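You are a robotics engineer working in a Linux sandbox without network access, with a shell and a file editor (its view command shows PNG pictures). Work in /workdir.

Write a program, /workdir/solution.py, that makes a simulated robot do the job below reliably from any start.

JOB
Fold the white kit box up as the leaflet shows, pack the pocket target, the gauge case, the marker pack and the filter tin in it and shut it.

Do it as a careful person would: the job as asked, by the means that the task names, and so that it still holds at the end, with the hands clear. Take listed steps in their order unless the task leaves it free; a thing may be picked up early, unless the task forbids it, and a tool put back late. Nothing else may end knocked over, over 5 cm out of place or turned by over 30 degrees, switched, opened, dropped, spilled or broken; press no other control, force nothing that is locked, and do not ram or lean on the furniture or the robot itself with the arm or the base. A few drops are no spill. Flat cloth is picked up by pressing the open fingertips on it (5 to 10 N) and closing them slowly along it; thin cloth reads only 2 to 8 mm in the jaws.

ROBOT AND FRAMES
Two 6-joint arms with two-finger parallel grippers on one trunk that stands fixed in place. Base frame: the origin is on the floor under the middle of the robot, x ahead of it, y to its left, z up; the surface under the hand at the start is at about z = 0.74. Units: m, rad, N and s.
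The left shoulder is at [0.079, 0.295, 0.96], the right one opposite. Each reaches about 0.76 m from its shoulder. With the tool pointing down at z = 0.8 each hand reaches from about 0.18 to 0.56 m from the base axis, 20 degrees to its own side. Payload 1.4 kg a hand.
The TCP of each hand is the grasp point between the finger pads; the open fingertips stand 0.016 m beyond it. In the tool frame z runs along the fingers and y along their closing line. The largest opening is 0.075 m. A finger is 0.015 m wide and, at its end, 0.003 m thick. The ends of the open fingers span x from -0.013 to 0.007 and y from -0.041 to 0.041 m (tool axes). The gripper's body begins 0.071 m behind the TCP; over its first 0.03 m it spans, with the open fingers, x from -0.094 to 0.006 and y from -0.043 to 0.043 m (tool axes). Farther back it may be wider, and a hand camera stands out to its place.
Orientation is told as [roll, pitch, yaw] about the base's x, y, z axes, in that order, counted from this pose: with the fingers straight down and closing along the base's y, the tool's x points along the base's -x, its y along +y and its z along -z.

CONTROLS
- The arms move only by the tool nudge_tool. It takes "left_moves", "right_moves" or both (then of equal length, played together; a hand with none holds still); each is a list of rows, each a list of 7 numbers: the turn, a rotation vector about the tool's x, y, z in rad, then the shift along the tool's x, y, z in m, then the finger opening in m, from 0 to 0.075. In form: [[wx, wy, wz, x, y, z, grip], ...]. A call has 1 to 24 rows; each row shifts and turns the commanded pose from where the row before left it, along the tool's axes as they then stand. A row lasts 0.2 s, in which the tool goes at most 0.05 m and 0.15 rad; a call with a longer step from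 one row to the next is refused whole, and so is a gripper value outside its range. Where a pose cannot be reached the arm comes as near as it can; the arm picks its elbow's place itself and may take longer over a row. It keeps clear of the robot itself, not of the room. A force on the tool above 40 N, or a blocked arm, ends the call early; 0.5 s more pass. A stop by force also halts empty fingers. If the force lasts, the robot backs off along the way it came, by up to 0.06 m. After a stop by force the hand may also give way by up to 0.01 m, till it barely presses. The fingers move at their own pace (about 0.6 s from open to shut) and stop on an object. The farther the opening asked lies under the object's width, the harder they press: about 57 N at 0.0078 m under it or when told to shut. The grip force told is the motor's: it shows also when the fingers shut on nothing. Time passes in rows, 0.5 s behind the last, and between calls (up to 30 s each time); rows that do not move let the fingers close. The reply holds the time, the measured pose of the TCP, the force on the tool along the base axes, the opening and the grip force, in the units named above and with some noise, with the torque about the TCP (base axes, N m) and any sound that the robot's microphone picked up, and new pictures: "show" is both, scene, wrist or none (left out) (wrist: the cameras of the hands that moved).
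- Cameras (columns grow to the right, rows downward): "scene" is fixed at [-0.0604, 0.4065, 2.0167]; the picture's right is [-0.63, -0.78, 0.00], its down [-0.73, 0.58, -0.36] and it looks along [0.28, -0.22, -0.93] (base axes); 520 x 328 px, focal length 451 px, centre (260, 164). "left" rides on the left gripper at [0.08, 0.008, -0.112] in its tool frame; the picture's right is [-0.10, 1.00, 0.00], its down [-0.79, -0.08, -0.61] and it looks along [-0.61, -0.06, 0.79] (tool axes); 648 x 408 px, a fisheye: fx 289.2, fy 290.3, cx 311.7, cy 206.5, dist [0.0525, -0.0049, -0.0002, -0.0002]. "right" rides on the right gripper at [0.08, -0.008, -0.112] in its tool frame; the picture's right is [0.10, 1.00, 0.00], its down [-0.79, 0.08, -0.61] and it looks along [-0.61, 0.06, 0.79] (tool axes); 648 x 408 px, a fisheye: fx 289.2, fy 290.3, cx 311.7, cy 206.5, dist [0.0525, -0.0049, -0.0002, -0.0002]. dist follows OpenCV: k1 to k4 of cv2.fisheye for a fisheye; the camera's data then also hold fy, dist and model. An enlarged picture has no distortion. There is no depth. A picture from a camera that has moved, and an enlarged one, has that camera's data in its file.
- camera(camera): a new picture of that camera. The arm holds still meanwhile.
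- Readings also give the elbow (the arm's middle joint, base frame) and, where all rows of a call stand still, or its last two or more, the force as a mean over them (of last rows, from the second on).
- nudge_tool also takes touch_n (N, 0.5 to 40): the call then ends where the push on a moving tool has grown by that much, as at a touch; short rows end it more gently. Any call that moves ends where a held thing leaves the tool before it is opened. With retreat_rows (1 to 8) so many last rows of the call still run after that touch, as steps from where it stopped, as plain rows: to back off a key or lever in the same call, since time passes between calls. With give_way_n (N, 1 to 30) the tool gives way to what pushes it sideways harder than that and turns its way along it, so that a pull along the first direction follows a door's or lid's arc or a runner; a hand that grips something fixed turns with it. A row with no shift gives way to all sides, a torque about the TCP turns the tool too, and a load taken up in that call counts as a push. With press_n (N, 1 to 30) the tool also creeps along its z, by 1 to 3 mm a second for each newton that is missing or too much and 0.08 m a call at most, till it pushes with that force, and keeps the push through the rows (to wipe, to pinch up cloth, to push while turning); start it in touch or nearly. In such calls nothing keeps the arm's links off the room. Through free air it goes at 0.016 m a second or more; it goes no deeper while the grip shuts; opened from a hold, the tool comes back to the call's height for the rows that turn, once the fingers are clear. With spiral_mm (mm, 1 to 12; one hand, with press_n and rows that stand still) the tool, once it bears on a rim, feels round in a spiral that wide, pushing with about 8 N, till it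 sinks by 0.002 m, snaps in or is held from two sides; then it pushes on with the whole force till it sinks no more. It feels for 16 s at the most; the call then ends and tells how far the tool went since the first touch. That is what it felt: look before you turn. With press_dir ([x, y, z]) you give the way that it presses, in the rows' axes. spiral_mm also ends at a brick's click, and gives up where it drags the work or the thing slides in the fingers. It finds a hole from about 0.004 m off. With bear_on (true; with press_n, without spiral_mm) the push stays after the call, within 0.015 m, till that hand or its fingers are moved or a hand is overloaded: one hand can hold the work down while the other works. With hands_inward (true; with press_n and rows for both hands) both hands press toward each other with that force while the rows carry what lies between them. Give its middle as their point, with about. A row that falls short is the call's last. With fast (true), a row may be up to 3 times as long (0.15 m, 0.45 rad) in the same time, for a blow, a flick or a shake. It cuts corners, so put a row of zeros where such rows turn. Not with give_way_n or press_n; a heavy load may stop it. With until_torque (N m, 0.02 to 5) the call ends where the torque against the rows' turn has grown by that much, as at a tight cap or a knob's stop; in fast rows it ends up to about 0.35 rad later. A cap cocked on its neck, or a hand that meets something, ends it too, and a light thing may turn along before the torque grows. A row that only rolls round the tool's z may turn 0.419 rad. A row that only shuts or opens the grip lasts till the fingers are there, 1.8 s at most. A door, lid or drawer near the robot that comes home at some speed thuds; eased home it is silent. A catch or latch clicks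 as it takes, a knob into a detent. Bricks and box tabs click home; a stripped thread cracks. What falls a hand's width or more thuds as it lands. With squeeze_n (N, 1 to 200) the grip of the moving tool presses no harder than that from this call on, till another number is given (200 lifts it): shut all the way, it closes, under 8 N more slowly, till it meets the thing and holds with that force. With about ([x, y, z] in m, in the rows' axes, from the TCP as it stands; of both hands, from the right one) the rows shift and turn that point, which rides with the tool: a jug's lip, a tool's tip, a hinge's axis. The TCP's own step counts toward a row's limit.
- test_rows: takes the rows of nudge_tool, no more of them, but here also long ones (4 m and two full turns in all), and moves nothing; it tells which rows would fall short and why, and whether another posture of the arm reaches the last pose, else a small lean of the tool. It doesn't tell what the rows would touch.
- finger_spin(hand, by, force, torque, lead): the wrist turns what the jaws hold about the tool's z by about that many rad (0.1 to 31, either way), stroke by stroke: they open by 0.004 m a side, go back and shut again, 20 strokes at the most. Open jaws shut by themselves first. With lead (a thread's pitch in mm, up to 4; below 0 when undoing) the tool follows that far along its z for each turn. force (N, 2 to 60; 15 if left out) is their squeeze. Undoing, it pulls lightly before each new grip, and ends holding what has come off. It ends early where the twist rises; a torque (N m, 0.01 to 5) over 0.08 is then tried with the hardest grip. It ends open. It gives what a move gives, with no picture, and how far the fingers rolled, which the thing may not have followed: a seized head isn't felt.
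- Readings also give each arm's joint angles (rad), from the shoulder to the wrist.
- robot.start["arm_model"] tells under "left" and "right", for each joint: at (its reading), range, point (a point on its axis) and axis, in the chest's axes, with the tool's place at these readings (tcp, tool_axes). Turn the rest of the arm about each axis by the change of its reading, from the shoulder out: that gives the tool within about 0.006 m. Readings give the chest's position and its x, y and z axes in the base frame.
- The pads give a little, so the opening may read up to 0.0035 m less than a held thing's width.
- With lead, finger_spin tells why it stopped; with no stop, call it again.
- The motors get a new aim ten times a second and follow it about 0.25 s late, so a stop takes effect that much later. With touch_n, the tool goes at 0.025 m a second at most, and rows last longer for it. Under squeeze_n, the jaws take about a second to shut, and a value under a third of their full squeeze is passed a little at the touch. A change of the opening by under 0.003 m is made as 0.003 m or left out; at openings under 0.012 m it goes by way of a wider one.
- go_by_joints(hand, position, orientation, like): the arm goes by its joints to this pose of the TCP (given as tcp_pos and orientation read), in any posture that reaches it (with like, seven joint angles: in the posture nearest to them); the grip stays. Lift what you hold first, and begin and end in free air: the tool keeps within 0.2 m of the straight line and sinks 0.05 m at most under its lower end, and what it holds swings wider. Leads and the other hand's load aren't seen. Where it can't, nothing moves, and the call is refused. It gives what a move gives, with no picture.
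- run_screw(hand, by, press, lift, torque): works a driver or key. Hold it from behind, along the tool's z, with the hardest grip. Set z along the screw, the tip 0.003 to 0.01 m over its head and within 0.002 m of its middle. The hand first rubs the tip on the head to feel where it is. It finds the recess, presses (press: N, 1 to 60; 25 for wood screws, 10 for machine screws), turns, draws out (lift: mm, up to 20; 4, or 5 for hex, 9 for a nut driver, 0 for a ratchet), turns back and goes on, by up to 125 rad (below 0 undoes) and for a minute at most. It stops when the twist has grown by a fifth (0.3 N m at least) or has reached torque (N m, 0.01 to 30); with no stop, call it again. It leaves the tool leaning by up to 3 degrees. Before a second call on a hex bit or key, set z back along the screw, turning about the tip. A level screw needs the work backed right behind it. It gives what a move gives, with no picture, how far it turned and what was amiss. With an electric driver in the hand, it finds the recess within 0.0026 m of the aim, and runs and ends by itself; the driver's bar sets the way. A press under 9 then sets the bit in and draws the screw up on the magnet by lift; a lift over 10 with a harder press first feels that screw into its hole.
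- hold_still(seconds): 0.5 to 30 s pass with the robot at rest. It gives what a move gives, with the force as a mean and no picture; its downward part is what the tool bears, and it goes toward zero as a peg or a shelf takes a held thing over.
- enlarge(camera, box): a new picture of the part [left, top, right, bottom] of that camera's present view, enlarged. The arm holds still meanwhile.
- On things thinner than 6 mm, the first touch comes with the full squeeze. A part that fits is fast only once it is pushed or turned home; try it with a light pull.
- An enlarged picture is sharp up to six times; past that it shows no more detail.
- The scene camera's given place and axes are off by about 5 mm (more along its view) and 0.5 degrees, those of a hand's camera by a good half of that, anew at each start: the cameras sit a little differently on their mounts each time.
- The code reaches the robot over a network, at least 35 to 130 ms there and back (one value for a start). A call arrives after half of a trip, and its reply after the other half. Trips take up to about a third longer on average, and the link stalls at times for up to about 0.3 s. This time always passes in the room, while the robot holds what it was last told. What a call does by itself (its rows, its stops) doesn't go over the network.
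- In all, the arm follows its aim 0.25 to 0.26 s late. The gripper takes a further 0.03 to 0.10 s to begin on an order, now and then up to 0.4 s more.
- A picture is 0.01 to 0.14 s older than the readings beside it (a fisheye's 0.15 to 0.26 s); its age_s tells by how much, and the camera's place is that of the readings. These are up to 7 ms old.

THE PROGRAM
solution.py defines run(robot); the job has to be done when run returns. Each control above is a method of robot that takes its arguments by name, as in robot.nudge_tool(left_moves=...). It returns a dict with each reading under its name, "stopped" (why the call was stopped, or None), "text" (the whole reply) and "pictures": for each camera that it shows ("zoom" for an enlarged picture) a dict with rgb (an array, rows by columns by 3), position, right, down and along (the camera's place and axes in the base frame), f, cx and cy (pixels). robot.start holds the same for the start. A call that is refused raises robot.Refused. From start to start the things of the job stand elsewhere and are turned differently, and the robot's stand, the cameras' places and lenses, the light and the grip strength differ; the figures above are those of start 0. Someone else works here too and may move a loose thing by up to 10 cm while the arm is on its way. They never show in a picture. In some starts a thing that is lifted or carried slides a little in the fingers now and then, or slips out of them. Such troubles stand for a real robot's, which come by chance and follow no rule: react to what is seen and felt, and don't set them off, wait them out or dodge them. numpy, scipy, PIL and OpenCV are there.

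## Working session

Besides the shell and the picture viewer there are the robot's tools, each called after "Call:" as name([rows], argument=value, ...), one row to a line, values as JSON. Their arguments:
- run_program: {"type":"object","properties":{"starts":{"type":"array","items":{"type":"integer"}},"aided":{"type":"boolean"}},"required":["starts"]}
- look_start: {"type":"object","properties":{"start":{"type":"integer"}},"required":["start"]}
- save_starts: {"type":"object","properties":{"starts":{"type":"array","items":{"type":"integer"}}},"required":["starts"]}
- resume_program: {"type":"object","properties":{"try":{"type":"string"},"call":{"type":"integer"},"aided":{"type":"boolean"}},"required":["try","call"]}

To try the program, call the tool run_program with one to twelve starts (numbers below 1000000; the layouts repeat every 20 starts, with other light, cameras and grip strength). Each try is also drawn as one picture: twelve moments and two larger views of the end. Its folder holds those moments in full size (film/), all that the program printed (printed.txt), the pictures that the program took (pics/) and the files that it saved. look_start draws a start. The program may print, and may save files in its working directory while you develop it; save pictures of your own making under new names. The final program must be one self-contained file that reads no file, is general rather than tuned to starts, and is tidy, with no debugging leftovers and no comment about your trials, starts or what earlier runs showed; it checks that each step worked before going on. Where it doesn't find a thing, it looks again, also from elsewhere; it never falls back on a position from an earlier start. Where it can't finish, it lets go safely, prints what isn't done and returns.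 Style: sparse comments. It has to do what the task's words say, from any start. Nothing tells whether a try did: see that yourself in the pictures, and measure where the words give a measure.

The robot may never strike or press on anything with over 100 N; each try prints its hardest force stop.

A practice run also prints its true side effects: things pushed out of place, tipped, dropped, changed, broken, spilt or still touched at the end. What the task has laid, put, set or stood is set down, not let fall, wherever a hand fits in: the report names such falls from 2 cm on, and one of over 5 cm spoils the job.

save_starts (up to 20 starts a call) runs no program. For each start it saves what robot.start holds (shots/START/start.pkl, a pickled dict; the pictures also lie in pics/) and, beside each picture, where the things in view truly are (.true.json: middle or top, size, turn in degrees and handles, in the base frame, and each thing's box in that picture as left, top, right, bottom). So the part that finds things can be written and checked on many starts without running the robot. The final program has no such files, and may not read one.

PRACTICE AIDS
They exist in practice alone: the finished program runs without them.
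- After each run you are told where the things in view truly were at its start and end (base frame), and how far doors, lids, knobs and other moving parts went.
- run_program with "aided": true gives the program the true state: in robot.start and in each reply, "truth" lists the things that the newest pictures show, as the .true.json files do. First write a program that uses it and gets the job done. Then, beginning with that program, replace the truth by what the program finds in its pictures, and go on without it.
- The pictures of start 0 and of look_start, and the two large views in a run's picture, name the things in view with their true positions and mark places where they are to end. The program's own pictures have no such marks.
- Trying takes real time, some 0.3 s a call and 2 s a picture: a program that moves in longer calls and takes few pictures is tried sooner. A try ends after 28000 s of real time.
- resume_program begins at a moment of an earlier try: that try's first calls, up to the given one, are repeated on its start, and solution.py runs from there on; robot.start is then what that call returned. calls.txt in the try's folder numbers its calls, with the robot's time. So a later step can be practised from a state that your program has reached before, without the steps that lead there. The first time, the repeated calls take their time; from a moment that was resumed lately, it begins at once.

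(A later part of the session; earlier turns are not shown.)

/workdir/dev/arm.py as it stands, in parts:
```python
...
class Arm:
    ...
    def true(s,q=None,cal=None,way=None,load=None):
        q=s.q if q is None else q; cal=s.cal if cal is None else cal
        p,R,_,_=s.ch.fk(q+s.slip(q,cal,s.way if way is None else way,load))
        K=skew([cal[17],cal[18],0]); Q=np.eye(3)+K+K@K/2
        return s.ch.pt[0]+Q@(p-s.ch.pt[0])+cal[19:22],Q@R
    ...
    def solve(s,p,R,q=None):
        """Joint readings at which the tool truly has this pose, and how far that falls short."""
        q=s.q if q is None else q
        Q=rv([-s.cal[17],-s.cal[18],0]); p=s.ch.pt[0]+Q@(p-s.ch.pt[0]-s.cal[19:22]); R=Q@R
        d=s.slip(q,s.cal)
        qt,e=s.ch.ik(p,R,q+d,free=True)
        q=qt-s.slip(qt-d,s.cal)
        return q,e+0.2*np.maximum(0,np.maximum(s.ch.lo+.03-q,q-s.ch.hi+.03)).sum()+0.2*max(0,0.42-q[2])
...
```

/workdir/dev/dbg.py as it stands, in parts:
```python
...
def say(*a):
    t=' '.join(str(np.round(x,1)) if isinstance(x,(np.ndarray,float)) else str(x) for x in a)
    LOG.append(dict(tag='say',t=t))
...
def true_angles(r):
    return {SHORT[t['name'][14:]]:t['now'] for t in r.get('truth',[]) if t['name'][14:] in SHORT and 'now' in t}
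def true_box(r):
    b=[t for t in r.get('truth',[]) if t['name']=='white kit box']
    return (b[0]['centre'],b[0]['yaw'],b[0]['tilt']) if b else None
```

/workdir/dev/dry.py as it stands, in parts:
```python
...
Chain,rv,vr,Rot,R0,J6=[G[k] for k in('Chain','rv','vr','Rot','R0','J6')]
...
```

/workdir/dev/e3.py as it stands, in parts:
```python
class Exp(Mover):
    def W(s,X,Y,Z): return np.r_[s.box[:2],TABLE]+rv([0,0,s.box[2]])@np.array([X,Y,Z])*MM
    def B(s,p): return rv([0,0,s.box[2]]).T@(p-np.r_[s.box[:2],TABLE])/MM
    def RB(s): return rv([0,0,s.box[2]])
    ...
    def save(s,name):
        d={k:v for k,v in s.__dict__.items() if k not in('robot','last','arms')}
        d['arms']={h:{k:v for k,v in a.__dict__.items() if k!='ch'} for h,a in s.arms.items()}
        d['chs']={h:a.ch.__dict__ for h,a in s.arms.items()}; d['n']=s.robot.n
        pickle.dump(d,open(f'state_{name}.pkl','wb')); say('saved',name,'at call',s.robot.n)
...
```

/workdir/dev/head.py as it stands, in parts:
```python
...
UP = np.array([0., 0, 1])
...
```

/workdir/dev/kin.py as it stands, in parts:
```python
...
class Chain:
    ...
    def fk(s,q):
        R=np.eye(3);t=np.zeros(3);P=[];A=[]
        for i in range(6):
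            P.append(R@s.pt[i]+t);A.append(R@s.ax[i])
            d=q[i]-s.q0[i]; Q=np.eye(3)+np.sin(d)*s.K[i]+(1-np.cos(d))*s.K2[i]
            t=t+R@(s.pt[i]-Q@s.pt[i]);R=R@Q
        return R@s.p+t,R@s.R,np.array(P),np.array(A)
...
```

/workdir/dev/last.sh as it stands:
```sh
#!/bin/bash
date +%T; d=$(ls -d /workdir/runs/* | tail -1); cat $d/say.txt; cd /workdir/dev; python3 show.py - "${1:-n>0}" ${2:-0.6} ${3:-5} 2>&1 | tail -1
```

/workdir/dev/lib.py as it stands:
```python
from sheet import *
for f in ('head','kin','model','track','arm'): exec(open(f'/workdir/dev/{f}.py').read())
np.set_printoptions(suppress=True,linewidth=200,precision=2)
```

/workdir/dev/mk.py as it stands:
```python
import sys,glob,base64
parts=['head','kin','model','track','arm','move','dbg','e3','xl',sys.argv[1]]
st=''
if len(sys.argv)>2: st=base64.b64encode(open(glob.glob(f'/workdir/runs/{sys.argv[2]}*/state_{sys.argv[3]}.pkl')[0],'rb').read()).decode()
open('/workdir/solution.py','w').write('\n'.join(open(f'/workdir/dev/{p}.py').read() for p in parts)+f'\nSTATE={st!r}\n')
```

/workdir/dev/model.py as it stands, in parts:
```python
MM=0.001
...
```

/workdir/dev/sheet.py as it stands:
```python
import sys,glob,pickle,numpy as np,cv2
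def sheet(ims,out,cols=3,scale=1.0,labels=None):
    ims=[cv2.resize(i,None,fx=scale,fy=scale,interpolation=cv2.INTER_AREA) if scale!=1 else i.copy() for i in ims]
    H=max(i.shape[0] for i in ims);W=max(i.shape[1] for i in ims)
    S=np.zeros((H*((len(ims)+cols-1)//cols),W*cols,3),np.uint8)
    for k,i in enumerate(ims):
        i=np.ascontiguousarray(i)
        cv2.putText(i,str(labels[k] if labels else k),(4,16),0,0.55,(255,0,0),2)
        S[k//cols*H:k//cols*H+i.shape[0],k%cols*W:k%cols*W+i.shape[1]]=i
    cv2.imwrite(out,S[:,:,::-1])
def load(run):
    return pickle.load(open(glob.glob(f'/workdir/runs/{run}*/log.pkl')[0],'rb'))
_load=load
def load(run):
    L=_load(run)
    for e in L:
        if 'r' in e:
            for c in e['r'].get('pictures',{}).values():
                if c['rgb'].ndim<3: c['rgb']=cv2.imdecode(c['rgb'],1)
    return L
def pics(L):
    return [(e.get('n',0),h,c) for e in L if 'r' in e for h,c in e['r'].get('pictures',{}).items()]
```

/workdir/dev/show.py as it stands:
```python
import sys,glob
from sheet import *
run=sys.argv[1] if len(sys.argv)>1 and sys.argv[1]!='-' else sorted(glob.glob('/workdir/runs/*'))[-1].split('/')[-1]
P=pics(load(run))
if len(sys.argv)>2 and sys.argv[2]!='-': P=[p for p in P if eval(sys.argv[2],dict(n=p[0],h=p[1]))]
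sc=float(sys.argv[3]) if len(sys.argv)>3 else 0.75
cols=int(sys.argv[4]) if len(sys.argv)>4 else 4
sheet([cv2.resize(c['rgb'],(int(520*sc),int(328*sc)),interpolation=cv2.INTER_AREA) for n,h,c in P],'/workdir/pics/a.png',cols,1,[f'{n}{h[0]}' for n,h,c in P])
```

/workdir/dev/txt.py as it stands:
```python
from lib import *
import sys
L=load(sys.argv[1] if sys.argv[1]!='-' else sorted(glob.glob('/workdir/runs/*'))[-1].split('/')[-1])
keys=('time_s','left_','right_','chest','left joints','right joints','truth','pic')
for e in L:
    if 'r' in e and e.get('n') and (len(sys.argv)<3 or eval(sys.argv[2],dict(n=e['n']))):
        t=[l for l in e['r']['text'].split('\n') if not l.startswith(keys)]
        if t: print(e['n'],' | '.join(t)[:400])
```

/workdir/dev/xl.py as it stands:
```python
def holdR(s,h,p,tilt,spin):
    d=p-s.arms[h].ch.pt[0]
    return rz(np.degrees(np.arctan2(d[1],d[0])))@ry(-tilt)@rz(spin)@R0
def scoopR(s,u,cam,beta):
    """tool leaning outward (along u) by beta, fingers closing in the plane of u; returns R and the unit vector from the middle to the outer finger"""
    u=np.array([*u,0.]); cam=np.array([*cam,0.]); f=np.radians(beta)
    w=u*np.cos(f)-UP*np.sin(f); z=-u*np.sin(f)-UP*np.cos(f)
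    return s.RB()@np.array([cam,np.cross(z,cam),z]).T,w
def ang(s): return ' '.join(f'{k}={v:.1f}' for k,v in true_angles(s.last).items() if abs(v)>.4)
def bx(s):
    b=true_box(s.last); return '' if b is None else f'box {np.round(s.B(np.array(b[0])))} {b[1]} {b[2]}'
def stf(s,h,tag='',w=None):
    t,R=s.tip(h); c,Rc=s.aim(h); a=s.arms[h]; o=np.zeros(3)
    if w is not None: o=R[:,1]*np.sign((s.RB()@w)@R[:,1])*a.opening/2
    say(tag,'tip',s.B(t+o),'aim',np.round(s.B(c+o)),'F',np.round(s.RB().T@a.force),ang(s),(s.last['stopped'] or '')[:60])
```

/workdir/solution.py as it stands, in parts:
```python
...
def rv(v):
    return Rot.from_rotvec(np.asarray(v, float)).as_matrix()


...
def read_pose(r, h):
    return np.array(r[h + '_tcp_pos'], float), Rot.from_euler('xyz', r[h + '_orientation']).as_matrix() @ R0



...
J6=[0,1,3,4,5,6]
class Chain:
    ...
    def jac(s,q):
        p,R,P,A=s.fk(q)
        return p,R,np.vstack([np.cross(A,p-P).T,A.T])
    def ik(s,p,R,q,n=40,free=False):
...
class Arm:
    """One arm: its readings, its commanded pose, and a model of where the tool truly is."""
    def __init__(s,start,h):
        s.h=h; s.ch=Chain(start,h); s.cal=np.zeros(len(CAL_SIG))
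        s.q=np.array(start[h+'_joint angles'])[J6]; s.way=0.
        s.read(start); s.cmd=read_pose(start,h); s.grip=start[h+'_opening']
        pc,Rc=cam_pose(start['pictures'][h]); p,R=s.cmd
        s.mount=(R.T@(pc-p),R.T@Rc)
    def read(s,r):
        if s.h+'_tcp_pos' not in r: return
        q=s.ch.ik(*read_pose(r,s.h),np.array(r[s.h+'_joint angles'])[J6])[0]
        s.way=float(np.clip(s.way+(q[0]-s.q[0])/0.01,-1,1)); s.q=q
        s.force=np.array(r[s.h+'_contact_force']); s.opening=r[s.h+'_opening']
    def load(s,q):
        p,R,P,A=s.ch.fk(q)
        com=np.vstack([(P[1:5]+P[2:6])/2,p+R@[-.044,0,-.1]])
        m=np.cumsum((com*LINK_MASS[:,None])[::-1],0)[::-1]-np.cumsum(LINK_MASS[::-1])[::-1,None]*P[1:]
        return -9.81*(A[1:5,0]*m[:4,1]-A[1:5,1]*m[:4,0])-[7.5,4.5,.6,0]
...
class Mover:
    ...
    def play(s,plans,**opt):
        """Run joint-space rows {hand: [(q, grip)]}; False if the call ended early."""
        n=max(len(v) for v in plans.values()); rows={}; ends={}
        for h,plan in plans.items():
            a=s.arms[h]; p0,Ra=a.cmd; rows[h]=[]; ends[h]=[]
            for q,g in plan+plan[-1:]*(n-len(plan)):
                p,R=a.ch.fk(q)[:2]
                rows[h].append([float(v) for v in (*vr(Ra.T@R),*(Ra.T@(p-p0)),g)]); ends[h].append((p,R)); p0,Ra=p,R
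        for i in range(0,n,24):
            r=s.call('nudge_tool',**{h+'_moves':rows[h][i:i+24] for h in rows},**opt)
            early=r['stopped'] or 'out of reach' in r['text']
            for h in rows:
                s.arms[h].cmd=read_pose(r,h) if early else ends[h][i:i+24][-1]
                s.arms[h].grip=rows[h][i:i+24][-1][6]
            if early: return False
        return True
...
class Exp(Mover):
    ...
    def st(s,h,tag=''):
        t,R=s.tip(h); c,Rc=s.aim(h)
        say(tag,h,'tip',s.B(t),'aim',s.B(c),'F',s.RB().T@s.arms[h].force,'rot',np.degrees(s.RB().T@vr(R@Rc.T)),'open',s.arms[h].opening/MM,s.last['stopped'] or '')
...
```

```bash
cd /workdir/dev; cat > t7.py <<'E'
from lib import *
import sys,base64
def data(run):
    L=load(run); st=L[0]['r']; ch={h:Chain(st,h) for h in('left','right')}
    cmd={h:read_pose(st,h) for h in ch}; qc={h:np.array(st[h+'_joint angles'])[J6] for h in ch}
    src=open(glob.glob(f'/workdir/runs/{run}*/solution.py')[0]).read().split("STATE=")[-1].strip().strip("'")
    if src:
        d=pickle.loads(base64.b64decode(src))
        for h in ch: cmd[h]=d['arms'][h]['cmd']; ch[h].__dict__.update(d['chs'][h]); qc[h]=ch[h].ik(*cmd[h],qc[h])[0]
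    A={h:Arm.__new__(Arm) for h in ch}
    D=[]; qm=dict(qc)
    for e in L[1:]:
        if e['tag']!='nudge_tool': continue
        r=e['r']
        if 'out of reach' in r['text'] or r['stopped']: break
        for h in ch:
            rows=e['k'].get(h+'_moves'); A[h].ch=ch[h]
            if not rows: continue
            for row in rows:
                p,R=cmd[h]; cmd[h]=(p+R@row[3:6],R@rv(row[:3])); qc[h]=ch[h].ik(*cmd[h],qc[h])[0]
            q=ch[h].ik(*read_pose(r,h),np.array(r[h+'_joint angles'])[J6])[0]
            tau=ch[h].jac(q)[2].T@np.r_[r[h+'_contact_force'],r[h+'_torque']]
            D.append(np.r_[q-qc[h],tau,q-qm[h],np.linalg.norm(r[h+'_contact_force']),A[h].load(q)+[7.5,4.5,.6,0],len(rows)]); qm[h]=q
    return D
D=np.array(sum([data(r) for r in ('007','008','009','010','011','012','014')],[]))
print(D.shape)
S=np.full((600,1500,3),255,'u1')
for j in range(6):
    e,t=D[:,j],D[:,6+j]; k=np.polyfit(t,e,1); print(j,'kp',1/k[0],'res',np.std(e-np.polyval(k,t))*1e3,'range',t.min(),t.max())
    for a,b,m in zip(t,e,D[:,12+j]):
        cv2.circle(S,(int(j%3*500+250+240*a/np.abs(t).max()),int(j//3*300+150-140*b/np.abs(e).max())),2,(0,0,255) if m>.002 else (255,0,0) if m<-.002 else (0,150,0),-1)
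    cv2.putText(S,f'{np.abs(t).max():.1f}Nm {np.abs(e).max()*1e3:.0f}mrad',(j%3*500,j//3*300+15),0,.5,(0,0,0))
cv2.imwrite('/workdir/pics/a.png',S)
F=D[(D[:,18]<3.5)]
for j in range(6):
    m=np.abs(F[:,12+j])>.03; e=F[m,j]; sg=np.sign(F[m,12+j]); ld=F[m,19+j-1] if 1<=j<=4 else np.zeros(m.sum())
    X=np.c_[-sg,-sg*np.abs(ld),np.ones(len(e)),ld]; k=np.linalg.lstsq(X,e,rcond=None)[0]; print(j,m.sum(),k*1e3,np.std(e-X@k)*1e3,ld.min(),ld.max())
E
./py t7.py
```

```text
(162, 24)
0 kp 79.76810257157403 res 4.258892544941246 range -2.4948115095886423 2.321037796002403
1 kp 86.55981727456519 res 14.942909387107226 range -9.560912140906114 0.8529482861202212
2 kp 84.94441769751056 res 8.05297689737002 range -3.8988420932438252 2.0683222993509567
3 kp 23.752467658004843 res 36.7660757182894 range -1.4090403740702533 2.094835741264645
4 kp 22.6192807180993 res 9.27609453081952 range -0.5221984836120017 0.8987999864962697
5 kp 13.031684475606617 res 6.55742584744969 range -0.2843255528096947 0.37588593213091265
0 28 [3.91 0.   0.18 0.  ] 1.8032580707851242 0.0 0.0
1 34 [3.13 1.38 1.59 0.1 ] 3.9830101102310485 4.546513305334704 12.121304226283625
2 36 [ 5.14  0.64  0.82 -0.29] 5.2847690889241195 3.5416740091852423 5.447684695476333
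3 38 [11.01 -0.97  1.29  2.27] 4.995383106783353 -0.018909893738501382 1.0675135828738926
4 17 [  5.51 104.05   2.51 -68.41] 3.665209098957947 -0.17745778537151966 0.18062047353235394
5 28 [7.44 0.   0.35 0.  ] 2.1221271861920052 0.0 0.0
```

View /workdir/pics/a.png

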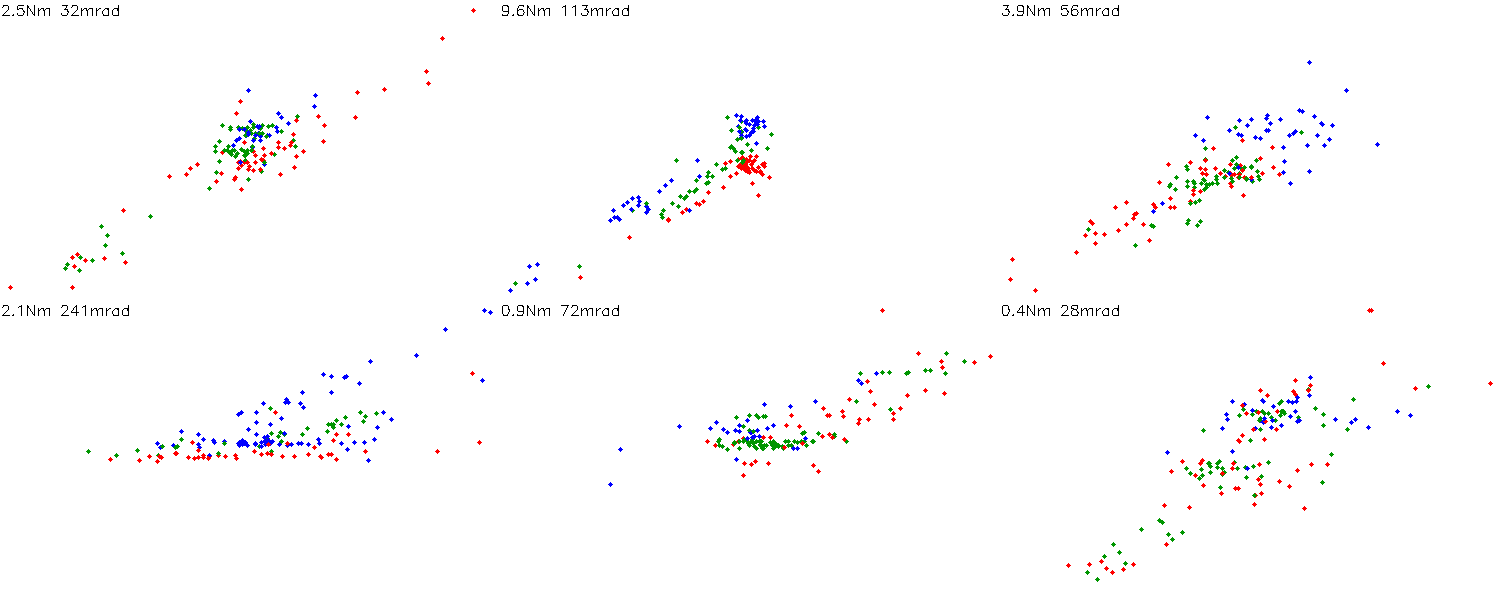

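```bash
cd /workdir/dev; cp move.py move_old.py; cat > move.py <<'E'
TIP=np.array([0,0,0.0143])
KP=np.array([80.,80,80,10,10,10])
ZERO=np.zeros(3)
class Fault(Exception):
    pass
def between(a,b,f):
    return a[0]+f*(b[0]-a[0]),rv(f*vr(b[1]@a[1].T))@a[1]
class Mover:
    def __init__(s,robot):
        s.robot=robot; s.arms={h:Arm(robot.start,h) for h in ('left','right')}
        for a in s.arms.values(): s.rebase(a)
    def rebase(s,a):
        a.goal=a.q.copy(); a.qc=a.q.copy(); a.lead=np.zeros(6); a.push=ZERO
    def call(s,name,**k):
        r=getattr(s.robot,name)(**k)
        for a in s.arms.values(): a.read(r)
        s.last=r
        return r
    def aim(s,h):
        p,R=s.arms[h].true(s.arms[h].goal,way=0.)
        return p+R@TIP,R
    def tip(s,h):
        p,R=s.arms[h].true()
        return p+R@TIP,R
    def joints(s,h,poses,q=None):
        a=s.arms[h]; out=[]; q=a.q if q is None else q; worst=0
        for p,R in poses:
            q,e=a.solve(p-R@TIP,R,q); out.append(q); worst=max(worst,e)
        return out,worst
    def lag(s,a,q):
        load=np.abs(a.load(q)[:2]+[7.5,4.5])
        return np.r_[.0039,.0031+.00138*load[0],.0031+.00125*load[1],.0105,.009,.0075]
    def play(s,plans,**opt):
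        """Run rows {hand: [(joints, grip, push)]}, ahead of the joints' friction and give; False if cut short."""
        n=max(len(v) for v in plans.values()); rows={}; ends={}
        for h,plan in plans.items():
            a=s.arms[h]; p0,Ra=a.cmd; rows[h]=[]; ends[h]=[]; q0=a.goal; lead=a.lead
            for q,g,F in plan+plan[-1:]*(n-len(plan)):
                lead=np.clip(lead+(q-q0)/0.0007,-1,1); q0=q
                p,R,P,A=a.ch.fk(q)
                qc=np.clip(q+lead*s.lag(a,q)+np.cross(A,p+R@TIP-P)@F/KP,a.ch.lo+.005,a.ch.hi-.005)
                p,R=a.ch.fk(qc)[:2]; w=vr(Ra.T@R); d=Ra.T@(p-p0)
                k=min(1,.148/max(np.linalg.norm(w),1e-9),.049/max(np.linalg.norm(d),1e-9))
                p0,Ra=p0+Ra@d*k,Ra@rv(w*k)
                rows[h].append([float(v) for v in (*w*k,*d*k,g)]); ends[h].append(((p0,Ra),qc,q,lead,F,g))
        for i in range(0,n,24):
            r=s.call('nudge_tool',**{h+'_moves':rows[h][i:i+24] for h in rows},**(opt if i+24>=n else {k:v for k,v in opt.items() if k!='show'}))
            early=r['stopped'] or 'out of reach' in r['text']
            for h in rows:
                a=s.arms[h]; a.cmd,a.qc,a.goal,a.lead,a.push,a.grip=ends[h][i:i+24][-1]
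                if early: a.cmd=read_pose(r,h); s.rebase(a)
            if early: return False
        return True
    def plan(s,h,pts,step=0.02,turn=0.1,grip=None,push=None,rest=0):
        """Rows along straight lines of the fingertips through pts: (p, R[, grip[, push]])."""
        a=s.arms[h]; cur=s.aim(h); g0=a.grip if grip is None else grip; F0=a.push; poses=[]; more=[]
        for w in pts:
            g=w[2] if len(w)>2 else g0; F=np.array(w[3] if len(w)>3 else ZERO if push is None else push,float)
            n=int(max(np.linalg.norm(w[0]-cur[0])/step,np.linalg.norm(vr(w[1]@cur[1].T))/turn,np.linalg.norm(F-F0)/4)-1e-6)+1
            for f in np.arange(1,n+1)/n:
                poses.append(between(cur,w,f)); more.append((g0+f*(g-g0),F0+f*(F-F0)))
            cur=w; g0=g; F0=F
        qs,e=s.joints(h,poses,a.goal)
        if e>0.002: raise Fault(f'the {h} hand cannot reach {np.round(pts[-1][0],3)} ({e:.3f})')
        rows=[(q,*m) for q,m in zip(qs,more)]
        return rows+rows[-1:]*rest
    def line(s,h,pts,step=0.02,turn=0.1,grip=None,push=None,rest=0,**opt):
        return s.play({h:s.plan(h,pts,step,turn,grip,push,rest)},**opt)
    def swing(s,h,p,R,grip=None,rest=0,**opt):
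        """Go by the joints through free air."""
        a=s.arms[h]; q0=a.goal
        q1,e=s.reach(h,p,R)
        if e>0.002: raise Fault(f'the {h} hand cannot reach {np.round(p,3)} ({e:.3f})')
        path=[a.ch.fk(q0+f*(q1-q0))[:2] for f in np.linspace(0,1,9)]
        n=int(8*max(max(np.linalg.norm(u[0]-v[0])/0.04,np.linalg.norm(vr(u[1]@v[1].T))/0.135) for u,v in zip(path,path[1:])))+1
        rows=[(q0+f*(q1-q0),a.grip if grip is None else grip,ZERO) for f in np.arange(1,n+1)/n]
        return s.play({h:rows+rows[-1:]*rest},**opt)
    def reach(s,h,p,R):
        a=s.arms[h]; d=p-a.ch.pt[0]; az=np.arctan2(d[1],d[0])
        roll=np.arctan2(-R[1,0]+R[0,1]*-1,-R[0,0]+R[1,1])-az; roll=(roll+np.pi)%(2*np.pi)-np.pi
        q=np.array([az*a.ch.ax[0,2],.6,1.7,.7,1.57,np.clip(roll*(1 if h=='left' else -1),-2,2)])
        return a.solve(p-R@TIP,R,q)
    def felt(s,h):
        """The push of the tip, from how far the joints stand off their command."""
        a=s.arms[h]; p,R,P,A=a.ch.fk(a.q); lag=s.lag(a,a.q)
        J=np.cross(A,p+R@TIP-P)/(KP*lag)[:,None]
        return np.linalg.lstsq(J,(a.qc-a.q)/lag-a.lead,rcond=None)[0]
E
cat >> xl.py <<'E'
def stf(s,h,tag='',w=None):
    t,R=s.tip(h); c,Rc=s.aim(h); a=s.arms[h]; o=oc=np.zeros(3)
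    if w is not None: sg=np.sign((s.RB()@w)@R[:,1]); o=R[:,1]*sg*a.opening/2; oc=Rc[:,1]*sg*a.opening/2
    say(tag,'tip',s.B(t+o),'aim',np.round(s.B(c+oc)),'F',np.round(s.RB().T@a.force),'felt',s.RB().T@s.felt(h),ang(s),(s.last['stopped'] or '')[:60],'SHORT'*('out of reach' in s.last['text']))
def rebox(s):
    b=true_box(s.last)
    if b: s.box=np.r_[b[0][:2],np.radians(b[1])]+s.boff
E
cat > x6.py <<'E'
def main(s):
    for a in s.arms.values(): s.rebase(a); a.goal=a.ch.ik(*a.cmd,a.q)[0]
    s.boff=s.box-np.r_[.35,.171,np.radians(173)]; say(s.boff*1e3,s.arms['left'].cal[6:10]*1e3,s.arms['right'].cal[6:10]*1e3)
    s.swing('left',np.r_[.42,.36,.88],R0,grip=.04); stf(s,'left')
    p=s.W(20,50,3); R=holdR(s,'right',p,40,-60)
    s.swing('right',p+UP*.06,R,grip=0); stf(s,'right')
    s.line('right',[(p,R)],step=.01); stf(s,'right')
    s.line('right',[(p,R)],push=-UP*15); stf(s,'right'); rebox(s)
    u=np.array([-1.,0,0]); U=s.RB()@u; op=50
    def P(X,Z,beta,F=ZERO):
        R,w=scoopR(s,(-1,0),(0,-1),beta)
        return (s.W(*(np.array([X,-50,Z])-w*op/2)),R,op*MM,F)
    w=u
    s.swing('left',*P(-147,30,8)[:2],grip=op*MM); stf(s,'left','over',w)
    s.line('left',[P(-146,0,8),P(-146,0,8,-UP*3)],step=.01); stf(s,'left','down',w)
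    s.line('left',[P(-139,0,8,-UP*2-U*8)],step=.005,rest=1,show='wrist'); stf(s,'left','in',w)
    for th in (0,3,6,9,12,15,20,25,30,40,50,60):
        a=np.radians(th); 
        s.line('left',[P(-91.5-47.5*np.cos(a),47.5*np.sin(a),8,-8*(U*np.cos(a)-UP*np.sin(a)*-1*-1))],step=.002); stf(s,'left',th,w)
        if th>12 and not ang(s): break
    s.line('left',[P(-140,50,8)]); stf(s,'left','off',w); say(bx(s))
    s.save('a')
E
python3 mk.py x6 007 cal; python3 dry.py 12
```

```text
dry ok
```

```bash
cd /workdir/dev; sed -i 's/-8\*(U\*np.cos(a)-UP\*np.sin(a)\*-1\*-1)/-8*(U*np.cos(a)+UP*np.sin(a))+1.5*(UP*np.cos(a)-U*np.sin(a))/' x6.py; python3 mk.py x6 007 cal; python3 dry.py 12
```

```text
dry ok
```

Call:
resume_program(try="007_start12", call=17, aided=true)

```text
start 12: the program ran to its end; ended at 76 s after 16 calls; force stops 0; side effects: kit box is still touched; picture: runs/015_start12/film.png
truly, at the start (base frame, m): white kit box middle [0.35, 0.171, 0.741], turned 173.0 degrees; pocket target middle [0.293, -0.234, 0.752], turned -90.0 degrees; white kit box inside top [0.35, 0.169, 0.743], turned 173.0 degrees; gauge case middle [0.293, -0.31, 0.754], turned -90.0 degrees; marker pack middle [0.397, -0.234, 0.753], turned -90.0 degrees; filter tin middle [0.397, -0.31, 0.753], turned -90.0 degrees; white kit box right back ear middle [0.222, 0.075, 0.741], turned to 0.0 degrees (shut 90.0, open 0.0); white kit box back wall middle [0.337, 0.061, 0.741], turned to -0.0 degrees (shut 90.0, open 0.0); white kit box right lid wing middle [0.219, -0.035, 0.741], turned to 0.0 degrees (shut 90.0, open 0.0); white kit box lid middle [0.325, -0.044, 0.741], turned to 0.0 degrees (shut 90.0, open 0.0); kit goods tray middle [0.345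, -0.272, 0.746], turned -90.0 degrees; white kit box lid flap middle [0.313, -0.144, 0.741], turned to 0.0 degrees (shut 90.0, open 0.0); white kit box right side middle [0.235, 0.184, 0.741], turned to 0.0 degrees (shut 90.0, open 0.0); white kit box left back ear middle [0.452, 0.048, 0.741], turned to 0.0 degrees (shut 90.0, open 0.0); white kit box left lid wing middle [0.429, -0.06, 0.741], turned to 0.0 degrees (shut 90.0, open 0.0); white kit box left side middle [0.465, 0.157, 0.741], turned to 0.0 degrees (shut 90.0, open 0.0)
truly, at the end (base frame, m): white kit box middle [0.337, 0.175, 0.741], turned 178.0 degrees; pocket target middle [0.293, -0.234, 0.752], turned -90.0 degrees; white kit box inside top [0.337, 0.174, 0.743], turned 178.0 degrees; gauge case middle [0.293, -0.31, 0.754], turned -90.0 degrees; marker pack middle [0.397, -0.234, 0.753], turned -90.0 degrees; filter tin middle [0.397, -0.31, 0.753], turned -90.0 degrees; white kit box back wall middle [0.333, 0.065, 0.742], turned to 0.1 degrees (shut 90.0, open 0.0); white kit box left side middle [0.453, 0.171, 0.742], turned to 0.2 degrees (shut 90.0, open 0.0); white kit box left front ear middle [0.457, 0.283, 0.742], turned to -0.0 degrees (shut 90.0, open 0.0); white kit box right back ear middle [0.218, 0.07, 0.742], turned to 0.2 degrees (shut 90.0, open 0.0); white kit box right side middle [0.222, 0.18, 0.742], turned to 0.1 degrees (shut 90.0, open 0.0); white kit box left back ear middle [0.448, 0.061, 0.742], turned to 0.0 degrees (shut 90.0, open 0.0); white kit box lid middle [0.329, -0.041, 0.742], turned to -0.1 degrees (shut 90.0, open 0.0); white kit box front wall middle [0.342, 0.286, 0.742], turned to 0.1 degrees (shut 90.0, open 0.0); white kit box wall top middle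 [0.343, 0.314, 0.742], turned to 0.0 degrees (shut 90.0, open 0.0); white kit box right lid wing middle [0.223, -0.04, 0.742], turned to 0.0 degrees (shut 90.0, open 0.0)
truly, parts that move: white kit box right back ear turns from 90 (shut) to 0 (open) degrees: 0 at the start, 0 to 0.2 on the way, 0.2 at the end; white kit box back wall turns from 90 (shut) to 0 (open) degrees: -0 at the start, -0 to 0.1 on the way, 0.1 at the end; white kit box right lid wing turns from 90 (shut) to 0 (open) degrees: 0 at the start, 0 to 0 on the way, 0 at the end; white kit box lid turns from 90 (shut) to 0 (open) degrees: 0 at the start, -0.1 to 0 on the way, -0.1 at the end; white kit box lid flap turns from 90 (shut) to 0 (open) degrees: 0 at the start, 0 to 0 on the way, 0 at the end; white kit box right side turns from 90 (shut) to 0 (open) degrees: 0 at the start, 0 to 0.1 on the way, 0.1 at the end; white kit box left back ear turns from 90 (shut) to 0 (open) degrees: 0 at the start, 0 to 0 on the way, 0 at the end; white kit box left lid wing turns from 90 (shut) to 0 (open) degrees: 0 at the start, 0 to 0 on the way, 0 at the end
```

```bash
cd /workdir/dev; ./last.sh "n>0" 1 2; ./py txt.py -
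```

```text
00:40:59
[-0.9 -5.1 -5.4] [ 1.1  0.3  6.  21.1] [-0.3 -0.7  1.  30. ]
 tip [ -44.9 -202.4  138.3] aim [ -46. -202.  140.] F [ 4.  1. -0.] felt [-0.1  0.1  1. ]   
 tip [18.8 52.7 61.7] aim [20. 50. 63.] F [2. 3. 1.] felt [-0.1 -0.8 -0.7]   
 tip [18.5 51.6  6.3] aim [20. 50.  3.] F [1. 3. 3.] felt [ 0.1 -0.1  0.4]   
 tip [19.  52.9  4.3] aim [20. 52.  4.] F [ 2.  3. 11.] felt [0. 0. 0.]   SHORT
over tip [-147.3  -51.6   28.7] aim [-147.  -50.   30.] F [ 2. -0.  1.] felt [0.  0.1 0.5]   
down tip [-144.7  -51.2   -0.8] aim [-146.  -50.    0.] F [-1. -0.  6.] felt [-0.2 -0.2 -3.7]   
in tip [-1.358e+02 -5.140e+01 -1.000e-01] aim [-139.  -50.   -0.] F [-10.  -1.   2.] felt [ 7.4 -0.2 -2.5]   
0 tip [-130.1  -55.9    1.4] aim [-139.  -50.   -0.] F [-6. -1. -0.] felt [6.9 0.6 1.1] sideL=1.1  
3 tip [-127.8  -57.5    2.4] aim [-139.  -50.    2.] F [-6. -3. -1.] felt [6.8 0.9 0.9] sideL=2.2  
6 tip [-126.8  -58.2    3.9] aim [-139.  -50.    5.] F [-6. -4. -2.] felt [ 6.8  0.9 -0.5] sideL=3.8  
9 tip [-125.3  -59.1    4.2] aim [-139.  -50.    7.] F [-8. -3. -2.] felt [6.7 1.2 0.3] sideL=4.2  
12 tip [-122.4  -60.8    4.9] aim [-138.  -50.   10.] F [-8. -2. -2.] felt [6.6 1.9 1.7] sideL=5.0  
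15 tip [-122.2  -60.9    5. ] aim [-138.  -50.   12.] F [-8. -2. -3.] felt [6.7 1.9 1.2] sideL=5.1  
20 tip [-120.4  -61.5    6.6] aim [-136.  -50.   16.] F [-8. -4. -2.] felt [6.6 2.2 1.9] sideL=6.0  
25 tip [-81.1 -58.8   9. ] aim [-135.  -50.   20.] F [-3.  0. -2.] felt [1.8 0.9 0.9]   
off tip [-134.1  -49.7   48.3] aim [-140.  -50.   50.] F [ 1.  1. -1.] felt [-0.9 -0.2  0.7]   
box [13. -8.  1.] 178.0 0
saved a at call 33
21 right hand out of reach, approached as far as the arm can: row 2 (row 2: the arm would meet the robot's body; short by 0.017 m and 0.052 rad)
```

```bash
cd /workdir/dev; cat > x7.py <<'E'
import time
def trial(s,h,qs):
    a=s.arms[h]; p0,Ra=a.cmd; rows=[]
    for q in qs:
        p,R=a.ch.fk(q)[:2]; rows.append([float(v) for v in (*vr(Ra.T@R),*(Ra.T@(p-p0)),a.grip)]); p0,Ra=p,R
    t=time.time(); r=s.robot.test_rows(**{h+'_moves':rows}); return r,time.time()-t
def main(s):
    for a in s.arms.values(): s.rebase(a); a.goal=a.ch.ik(*a.cmd,a.q)[0]
    s.swing('left',np.r_[.42,.36,.88],R0,grip=.04)
    p=s.W(20,50,3); a=s.arms['right']
    s.swing('right',p+UP*.08,holdR(s,'right',p,30,0),grip=0)
    for tilt in (20,30,40):
      for spin in (-90,-60,0,60,90):
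        R=holdR(s,'right',p,tilt,spin); q,e=s.reach('right',p,R)
        pp,RR,P,A=a.ch.fk(q); qc=q+np.cross(A,pp+RR@TIP-P)@(-UP*20)/KP
        r,t=trial(s,'right',[s.reach('right',p+UP*.08,R)[0],q,qc]); say(tilt,spin,e,t,r['text'][:250],list(r) if spin==0 and tilt==20 else '')
    q=s.reach('right',p+UP*.1,holdR(s,'right',p,30,80))[0]; pp,RR=a.ch.fk(q)[:2]
    t0=s.last['time_s']
    r=s.call('go_by_joints',hand='right',position=[float(v) for v in pp],orientation=[float(v) for v in Rot.from_matrix(RR@R0).as_euler('xyz')],like=[float(v) for v in np.insert(q,2,0)])
    say(r['time_s']-t0,(a.q-q)*1e3,r['text'][:150])
    r=s.call('nudge_tool',right_moves=[[0,0,0,0,0,0,0]]*2); say((a.q-q)*1e3)
E
python3 mk.py x7 007 cal; python3 dry.py 12
```

```text
dry ok
```

Call:
resume_program(try="007_start12", call=17, aided=true)

```text
start 12: the program ran to its end; ended at 61 s after 19 calls; force stops 0; side effects: none; picture: runs/016_start12/film.png
truly, at the start (base frame, m): white kit box middle [0.35, 0.171, 0.741], turned 173.0 degrees; pocket target middle [0.293, -0.234, 0.752], turned -90.0 degrees; white kit box inside top [0.35, 0.169, 0.743], turned 173.0 degrees; gauge case middle [0.293, -0.31, 0.754], turned -90.0 degrees; marker pack middle [0.397, -0.234, 0.753], turned -90.0 degrees; filter tin middle [0.397, -0.31, 0.753], turned -90.0 degrees; white kit box right back ear middle [0.222, 0.075, 0.741], turned to 0.0 degrees (shut 90.0, open 0.0); white kit box back wall middle [0.337, 0.061, 0.741], turned to -0.0 degrees (shut 90.0, open 0.0); white kit box right lid wing middle [0.219, -0.035, 0.741], turned to 0.0 degrees (shut 90.0, open 0.0); white kit box lid middle [0.325, -0.044, 0.741], turned to 0.0 degrees (shut 90.0, open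 0.0); kit goods tray middle [0.345, -0.272, 0.746], turned -90.0 degrees; white kit box lid flap middle [0.313, -0.144, 0.741], turned to 0.0 degrees (shut 90.0, open 0.0); white kit box right side middle [0.235, 0.184, 0.741], turned to 0.0 degrees (shut 90.0, open 0.0); white kit box left back ear middle [0.452, 0.048, 0.741], turned to 0.0 degrees (shut 90.0, open 0.0); white kit box left lid wing middle [0.429, -0.06, 0.741], turned to 0.0 degrees (shut 90.0, open 0.0); white kit box left side middle [0.465, 0.157, 0.741], turned to 0.0 degrees (shut 90.0, open 0.0)
truly, at the end (base frame, m): white kit box middle [0.35, 0.171, 0.741], turned 173.0 degrees; pocket target middle [0.293, -0.234, 0.752], turned -90.0 degrees; white kit box inside top [0.35, 0.169, 0.743], turned 173.0 degrees; gauge case middle [0.293, -0.31, 0.754], turned -90.0 degrees; marker pack middle [0.397, -0.234, 0.753], turned -90.0 degrees; filter tin middle [0.397, -0.31, 0.753], turned -90.0 degrees; white kit box back wall middle [0.337, 0.061, 0.741], turned to -0.0 degrees (shut 90.0, open 0.0); white kit box right back ear middle [0.222, 0.075, 0.741], turned to 0.0 degrees (shut 90.0, open 0.0); white kit box right side middle [0.235, 0.184, 0.741], turned to 0.0 degrees (shut 90.0, open 0.0); white kit box inner wall middle [0.369, 0.335, 0.741], turned to 0.0 degrees (shut 90.0, open 0.0); white kit box wall top middle [0.366, 0.308, 0.741], turned to -0.0 degrees (shut 90.0, open 0.0); white kit box left back ear middle [0.452, 0.048, 0.741], turned to 0.0 degrees (shut 90.0, open 0.0); white kit box left side middle [0.465, 0.157, 0.741], turned to 0.0 degrees (shut 90.0, open 0.0); white kit box front wall middle [0.363, 0.281, 0.741], turned to -0.0 degrees (shut 90.0, open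 0.0); white kit box lid middle [0.325, -0.044, 0.741], turned to 0.0 degrees (shut 90.0, open 0.0); white kit box left front ear middle [0.478, 0.269, 0.741], turned to -0.0 degrees (shut 90.0, open 0.0)
truly, parts that move: white kit box right back ear turns from 90 (shut) to 0 (open) degrees: 0 at the start, 0 to 0 on the way, 0 at the end; white kit box back wall turns from 90 (shut) to 0 (open) degrees: -0 at the start, -0 to -0 on the way, -0 at the end; white kit box right lid wing turns from 90 (shut) to 0 (open) degrees: 0 at the start, 0 to 0 on the way, 0 at the end; white kit box lid turns from 90 (shut) to 0 (open) degrees: 0 at the start, 0 to 0 on the way, 0 at the end; white kit box lid flap turns from 90 (shut) to 0 (open) degrees: 0 at the start, 0 to 0 on the way, 0 at the end; white kit box right side turns from 90 (shut) to 0 (open) degrees: 0 at the start, 0 to 0 on the way, 0 at the end; white kit box left back ear turns from 90 (shut) to 0 (open) degrees: 0 at the start, 0 to 0 on the way, 0 at the end; white kit box left lid wing turns from 90 (shut) to 0 (open) degrees: 0 at the start, 0 to 0 on the way, 0 at the end
```

```bash
cd /workdir/dev; ./last.sh "n>0" 1 2
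```

```text
00:42:31
20 -90 0.0 0.3 every row is in reach 
20 -60 0.0 0.2 every row is in reach 
20 0 0.0 0.1 every row is in reach ['stopped', 'text', 'every row is in reach', 'truth', 'pictures']
20 60 0.0 0.1 every row is in reach 
20 90 0.0 0.2 every row is in reach 
30 -90 0.0 0.2 right hand would fall short: row 3 (row 3: the arm would meet the robot's body; short by 0.059 m and 0.192 rad; no clear posture reaches the last pose from here; it does with the tool turned by [-0.227, 0.122, 0.0] rad about the base axes) 
30 -60 0.0 0.2 right hand would fall short: row 3 (row 3: the arm would meet the robot's body; short by 0.063 m and 0.192 rad; no clear posture reaches the last pose from here; it does with the tool turned by [-0.192, 0.175, 0.0] rad about the base axes) 
30 0 0.0 0.2 every row is in reach 
30 60 0.0 0.2 every row is in reach 
30 90 0.0 0.1 every row is in reach 
40 -90 0.0 0.2 right hand would fall short: row 3 (row 3: the arm would meet the robot's body; short by 0.115 m and 0.349 rad; no clear posture reaches the last pose from here; it does with the tool turned by [-0.07, 0.244, 0.035] rad about the base axes) 
40 -60 0.0 0.2 right hand would fall short: row 3 (row 3: the arm would meet the robot's body; short by 0.117 m and 0.367 rad; another posture of the arm reaches the last pose) 
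40 0 0.0 0.1 every row is in reach 
40 60 0.0 0.2 every row is in reach 
40 90 0.0 0.2 right hand would fall short: row 3 (row 3: the arm would meet the robot's body; short by 0.058 m and 0.192 rad; no clear posture reaches the last pose from here; it does with the tool turned by [-0.227, 0.14, 0.017] rad about the base axes) 
3.5 [-3.9 18.6 -8.7 10.5 -4.8  4.6] time_s: 60.1
left_tcp_pos: [0.4184, 0.3669, 0.8946]
left_orientation: [0.033, 0.03, -0.031]
left_contact_force: [-2.6, 1.0, -0.1]
left_torque: [0.02, 
[ -3.5  19.7 -10.2  12.8  -4.    6.7]
ValueError: max() iterable argument is empty
```

```bash
cd /workdir/dev; cat > x6.py <<'E'
def main(s):
    for a in s.arms.values(): s.rebase(a); a.goal=a.ch.ik(*a.cmd,a.q)[0]
    s.boff=s.box-np.r_[.35,.171,np.radians(173)]
    s.swing('left',np.r_[.42,.36,.88],R0,grip=.04)
    p=s.W(10,40,3); R=holdR(s,'right',p,30,30)
    s.swing('right',p+UP*.06,R,grip=0)
    s.line('right',[(p,R)],step=.01)
    u=np.array([-1.,0,0]); U=s.RB()@u; op=50
    s.line('right',[(p,R,0,-UP*18+U*3)]); stf(s,'right'); rebox(s)
    def P(X,Z,beta,F=ZERO):
        R,w=scoopR(s,(-1,0),(0,-1),beta)
        return (s.W(*(np.array([X,0,Z])-w*op/2)),R,op*MM,F)
    w=u; N=12; be=12
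    s.swing('left',*P(-147,30,be)[:2],grip=op*MM); stf(s,'left','over',w)
    s.line('left',[P(-146,0,be),P(-146,0,be,-UP*3)],step=.01); stf(s,'left','down',w)
    s.line('left',[P(-139,0,be,-UP*3-U*N)],step=.005,rest=1,show='wrist'); stf(s,'left','in',w); say(bx(s))
    for th in (0,3,6,9,12,15,20,25,30,40,50,60):
        a=np.radians(th); 
        s.line('left',[P(-91.5-47.5*np.cos(a),47.5*np.sin(a),be,-N*(U*np.cos(a)+UP*np.sin(a))+min(th*.3,5)*(UP*np.cos(a)-U*np.sin(a)))],step=.002); stf(s,'left',th,w)
        if th>12 and not ang(s): break
    say(bx(s))
    s.line('left',[P(-140,50,8)]); stf(s,'left','off',w); say(bx(s))
    s.save('a')
E
python3 mk.py x6 007 cal; python3 dry.py 12
```

```text
dry ok
```

Call:
resume_program(try="007_start12", call=17, aided=true)

```text
start 12: the program ran to its end; ended at 83 s after 20 calls; force stops 0; side effects: kit box is still touched; picture: runs/017_start12/film.png
truly, at the start (base frame, m): white kit box middle [0.35, 0.171, 0.741], turned 173.0 degrees; pocket target middle [0.293, -0.234, 0.752], turned -90.0 degrees; white kit box inside top [0.35, 0.169, 0.743], turned 173.0 degrees; gauge case middle [0.293, -0.31, 0.754], turned -90.0 degrees; marker pack middle [0.397, -0.234, 0.753], turned -90.0 degrees; filter tin middle [0.397, -0.31, 0.753], turned -90.0 degrees; white kit box right back ear middle [0.222, 0.075, 0.741], turned to 0.0 degrees (shut 90.0, open 0.0); white kit box back wall middle [0.337, 0.061, 0.741], turned to -0.0 degrees (shut 90.0, open 0.0); white kit box right lid wing middle [0.219, -0.035, 0.741], turned to 0.0 degrees (shut 90.0, open 0.0); white kit box lid middle [0.325, -0.044, 0.741], turned to 0.0 degrees (shut 90.0, open 0.0); kit goods tray middle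 [0.345, -0.272, 0.746], turned -90.0 degrees; white kit box lid flap middle [0.313, -0.144, 0.741], turned to 0.0 degrees (shut 90.0, open 0.0); white kit box right side middle [0.235, 0.184, 0.741], turned to 0.0 degrees (shut 90.0, open 0.0); white kit box left back ear middle [0.452, 0.048, 0.741], turned to 0.0 degrees (shut 90.0, open 0.0); white kit box left lid wing middle [0.429, -0.06, 0.741], turned to 0.0 degrees (shut 90.0, open 0.0); white kit box left side middle [0.465, 0.157, 0.741], turned to 0.0 degrees (shut 90.0, open 0.0)
truly, at the end (base frame, m): white kit box middle [0.349, 0.171, 0.741], turned 173.0 degrees; pocket target middle [0.293, -0.234, 0.752], turned -90.0 degrees; white kit box inside top [0.349, 0.169, 0.743], turned 173.0 degrees; gauge case middle [0.293, -0.31, 0.754], turned -90.0 degrees; marker pack middle [0.397, -0.234, 0.753], turned -90.0 degrees; filter tin middle [0.397, -0.31, 0.753], turned -90.0 degrees; white kit box left side middle [0.464, 0.158, 0.745], turned to 8.0 degrees (shut 90.0, open 0.0); white kit box back wall middle [0.337, 0.061, 0.741], turned to 0.1 degrees (shut 90.0, open 0.0); white kit box right side middle [0.234, 0.184, 0.742], turned to 0.1 degrees (shut 90.0, open 0.0); white kit box right back ear middle [0.222, 0.075, 0.742], turned to 0.1 degrees (shut 90.0, open 0.0); white kit box left front ear middle [0.477, 0.269, 0.745], turned to -0.0 degrees (shut 90.0, open 0.0); white kit box left back ear middle [0.451, 0.048, 0.745], turned to 0.1 degrees (shut 90.0, open 0.0); white kit box front wall middle [0.362, 0.281, 0.742], turned to -0.0 degrees (shut 90.0, open 0.0); white kit box lid middle [0.325, -0.044, 0.742], turned to -0.1 degrees (shut 90.0, open 0.0); white kit box wall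 top middle [0.365, 0.308, 0.742], turned to -0.0 degrees (shut 90.0, open 0.0); white kit box right front ear middle [0.248, 0.296, 0.742], turned to -0.0 degrees (shut 90.0, open 0.0)
truly, parts that move: white kit box right back ear turns from 90 (shut) to 0 (open) degrees: 0 at the start, 0 to 0.1 on the way, 0.1 at the end; white kit box back wall turns from 90 (shut) to 0 (open) degrees: -0 at the start, -0 to 0.1 on the way, 0.1 at the end; white kit box right lid wing turns from 90 (shut) to 0 (open) degrees: 0 at the start, 0 to 0 on the way, 0 at the end; white kit box lid turns from 90 (shut) to 0 (open) degrees: 0 at the start, -0.1 to 0 on the way, -0.1 at the end; white kit box lid flap turns from 90 (shut) to 0 (open) degrees: 0 at the start, 0 to 0 on the way, 0 at the end; white kit box right side turns from 90 (shut) to 0 (open) degrees: 0 at the start, 0 to 0.1 on the way, 0.1 at the end; white kit box left back ear turns from 90 (shut) to 0 (open) degrees: 0 at the start, 0 to 0.1 on the way, 0.1 at the end; white kit box left lid wing turns from 90 (shut) to 0 (open) degrees: 0 at the start, 0 to 0 on the way, 0 at the end
```

```bash
cd /workdir/dev; ./last.sh "n>0" 1 2
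```

```text
00:43:44
 tip [11.2 47.8  1.2] aim [10. 40.  3.] F [ 3.  2. 22.] felt [ -3.8  -1.5 -20.5]   
over tip [-145.9   -1.3   28.5] aim [-147.   -0.   30.] F [ 2. -1.  1.] felt [-0.1  0.   0.3]   
down tip [-144.7   -1.2   -0.5] aim [-146.   -0.    0.] F [-5.  1.  8.] felt [-0.1 -0.3 -4.5]   
in tip [-135.3   -0.8    0.3] aim [-140.    0.   -0.] F [-14.  -1.   1.] felt [11.3 -0.1 -2.6]   
box [-0. -5.  1.] 173.0 0
0 tip [-135.5   -0.9    0.7] aim [-139.    0.   -0.] F [-12.  -1.  -1.] felt [11.3 -0.1  0.1]   
3 tip [-135.6   -1.1    2.7] aim [-140.   -0.    2.] F [-12.  -1.  -2.] felt [11.3 -0.1  0.5] sideL=2.3  
6 tip [-135.7   -1.     4.1] aim [-139.   -0.    5.] F [-13.   0.  -2.] felt [11.5 -0.1  0.8] sideL=3.6  
9 tip [-135.    -1.1    6.3] aim [-139.   -0.    7.] F [-13.  -1.  -3.] felt [11.4 -0.   1. ] sideL=6.7  
12 tip [-135.    -0.9    7.1] aim [-139.   -0.   10.] F [-14.  -1.  -1.] felt [11.3  0.1  1.7] sideL=7.4  
15 tip [-134.9   -1.1    7.9] aim [-138.   -0.   12.] F [-13.  -0.  -3.] felt [11.3  0.2  1.7] sideL=8.0  
20 tip [-134.4   -1.1   10.2] aim [-137.    0.   16.] F [-14.  -1.  -2.] felt [11.5  0.2  0.8] sideL=11.2  
25 tip [-133.9   -1.    12.5] aim [-135.    0.   20.] F [-17.   2.  -3.] felt [11.8  0.4  1.4] sideL=13.8  
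30 tip [-133.3   -1.1   13.4] aim [-133.    0.   24.] F [-14.  -1.  -3.] felt [12.1  0.6  2.3] sideL=15.2  
40 tip [-132.    -1.3   16.8] aim [-128.    0.   30.] F [-15.  -1.  -2.] felt [12.7  0.7  1.6] sideL=19.5  
50 tip [-130.8   -1.1   19.6] aim [-123.   -0.   36.] F [-13.  -1.   0.] felt [12.3  0.9  0.4] sideL=23.4  
60 tip [-129.5   -0.9   22.7] aim [-116.   -0.   41.] F [-14.  -2.  -1.] felt [11.7  1.2  0.1] sideL=27.4  
box [ 1. -5.  1.] 173.0 0
off tip [-138.8   -4.6   39.1] aim [-140.   -0.   50.] F [-2.  0. -1.] felt [-0.1  0.8  1.9] sideL=8.0  
box [ 1. -5.  1.] 173.0 0
saved a at call 37
```

```bash
cd /workdir/dev; cat > x8.py <<'E'
def main(s):
    u=np.array([-1.,0,0]); U=s.RB()@u; op=50; w=u; be=12
    def P(X,Z,beta,F=ZERO):
        R,w=scoopR(s,(-1,0),(0,-1),beta)
        return (s.W(*(np.array([X,0,Z])-w*op/2)),R,op*MM,F)
    s.line('left',[P(-147,30,be),P(-147,1,be)]); 
    for lim in (45,70):
        s.line('left',[P(-137,1,be,-U*8)] if lim==45 else [P(-130,12,be,-U*2)]); stf(s,'left','in',w)
        for th in range(10 if lim==45 else 30,lim+1,10):
            a=np.radians(th); 
            s.line('left',[P(-91.5-46*np.cos(a),46*np.sin(a)-(6 if lim==45 else 8),be,-U*(8+0*th))],step=.002); stf(s,'left',th,w)
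        s.line('left',[P(-150,22,be)]); stf(s,'left','off',w)
    s.line('left',[P(-150,80,be)])
    p,R=s.aim('right'); s.line('right',[(p+UP*.1,R)]); s.swing('right',np.r_[.3,-.3,.95],R0)
    def G(th,r,g,F=ZERO):
        a=np.radians(th); R,w=scoopR(s,(-1,0),(0,-1),90-th)
        return (s.W(-91.5-r*np.cos(a),0,1.5+r*np.sin(a)),R,g*MM,F)
    rebox(s)
    s.line('left',[G(70,80,50),G(70,22,50)]); stf(s,'left','at')
    for th in (90,110,125,140):
        t0=min(90,max(70,true_angles(s.last)['sideL']))
        s.line('left',[G(t0,22,0)],grip=0,rest=1); stf(s,'left','shut')
        s.line('left',[G(t,22,0,-UP*3) for t in np.linspace(t0,th,6)[1:]],step=.005); stf(s,'left',th); say('tool',90-np.degrees(np.arcsin(s.tip('left')[1][:,2]@-U)),bx(s))
        s.line('left',[G(max(th-35,70),22,0)]); s.line('left',[G(max(th-35,70),22,45)],rest=1); stf(s,'left','open'); rebox(s)
    s.call('hold_still',seconds=20); say(ang(s))
    s.line('left',[G(90,80,45)]); say(ang(s))
    s.save('a')
E
python3 mk.py x8 017 a
```

```text
(no output)
```

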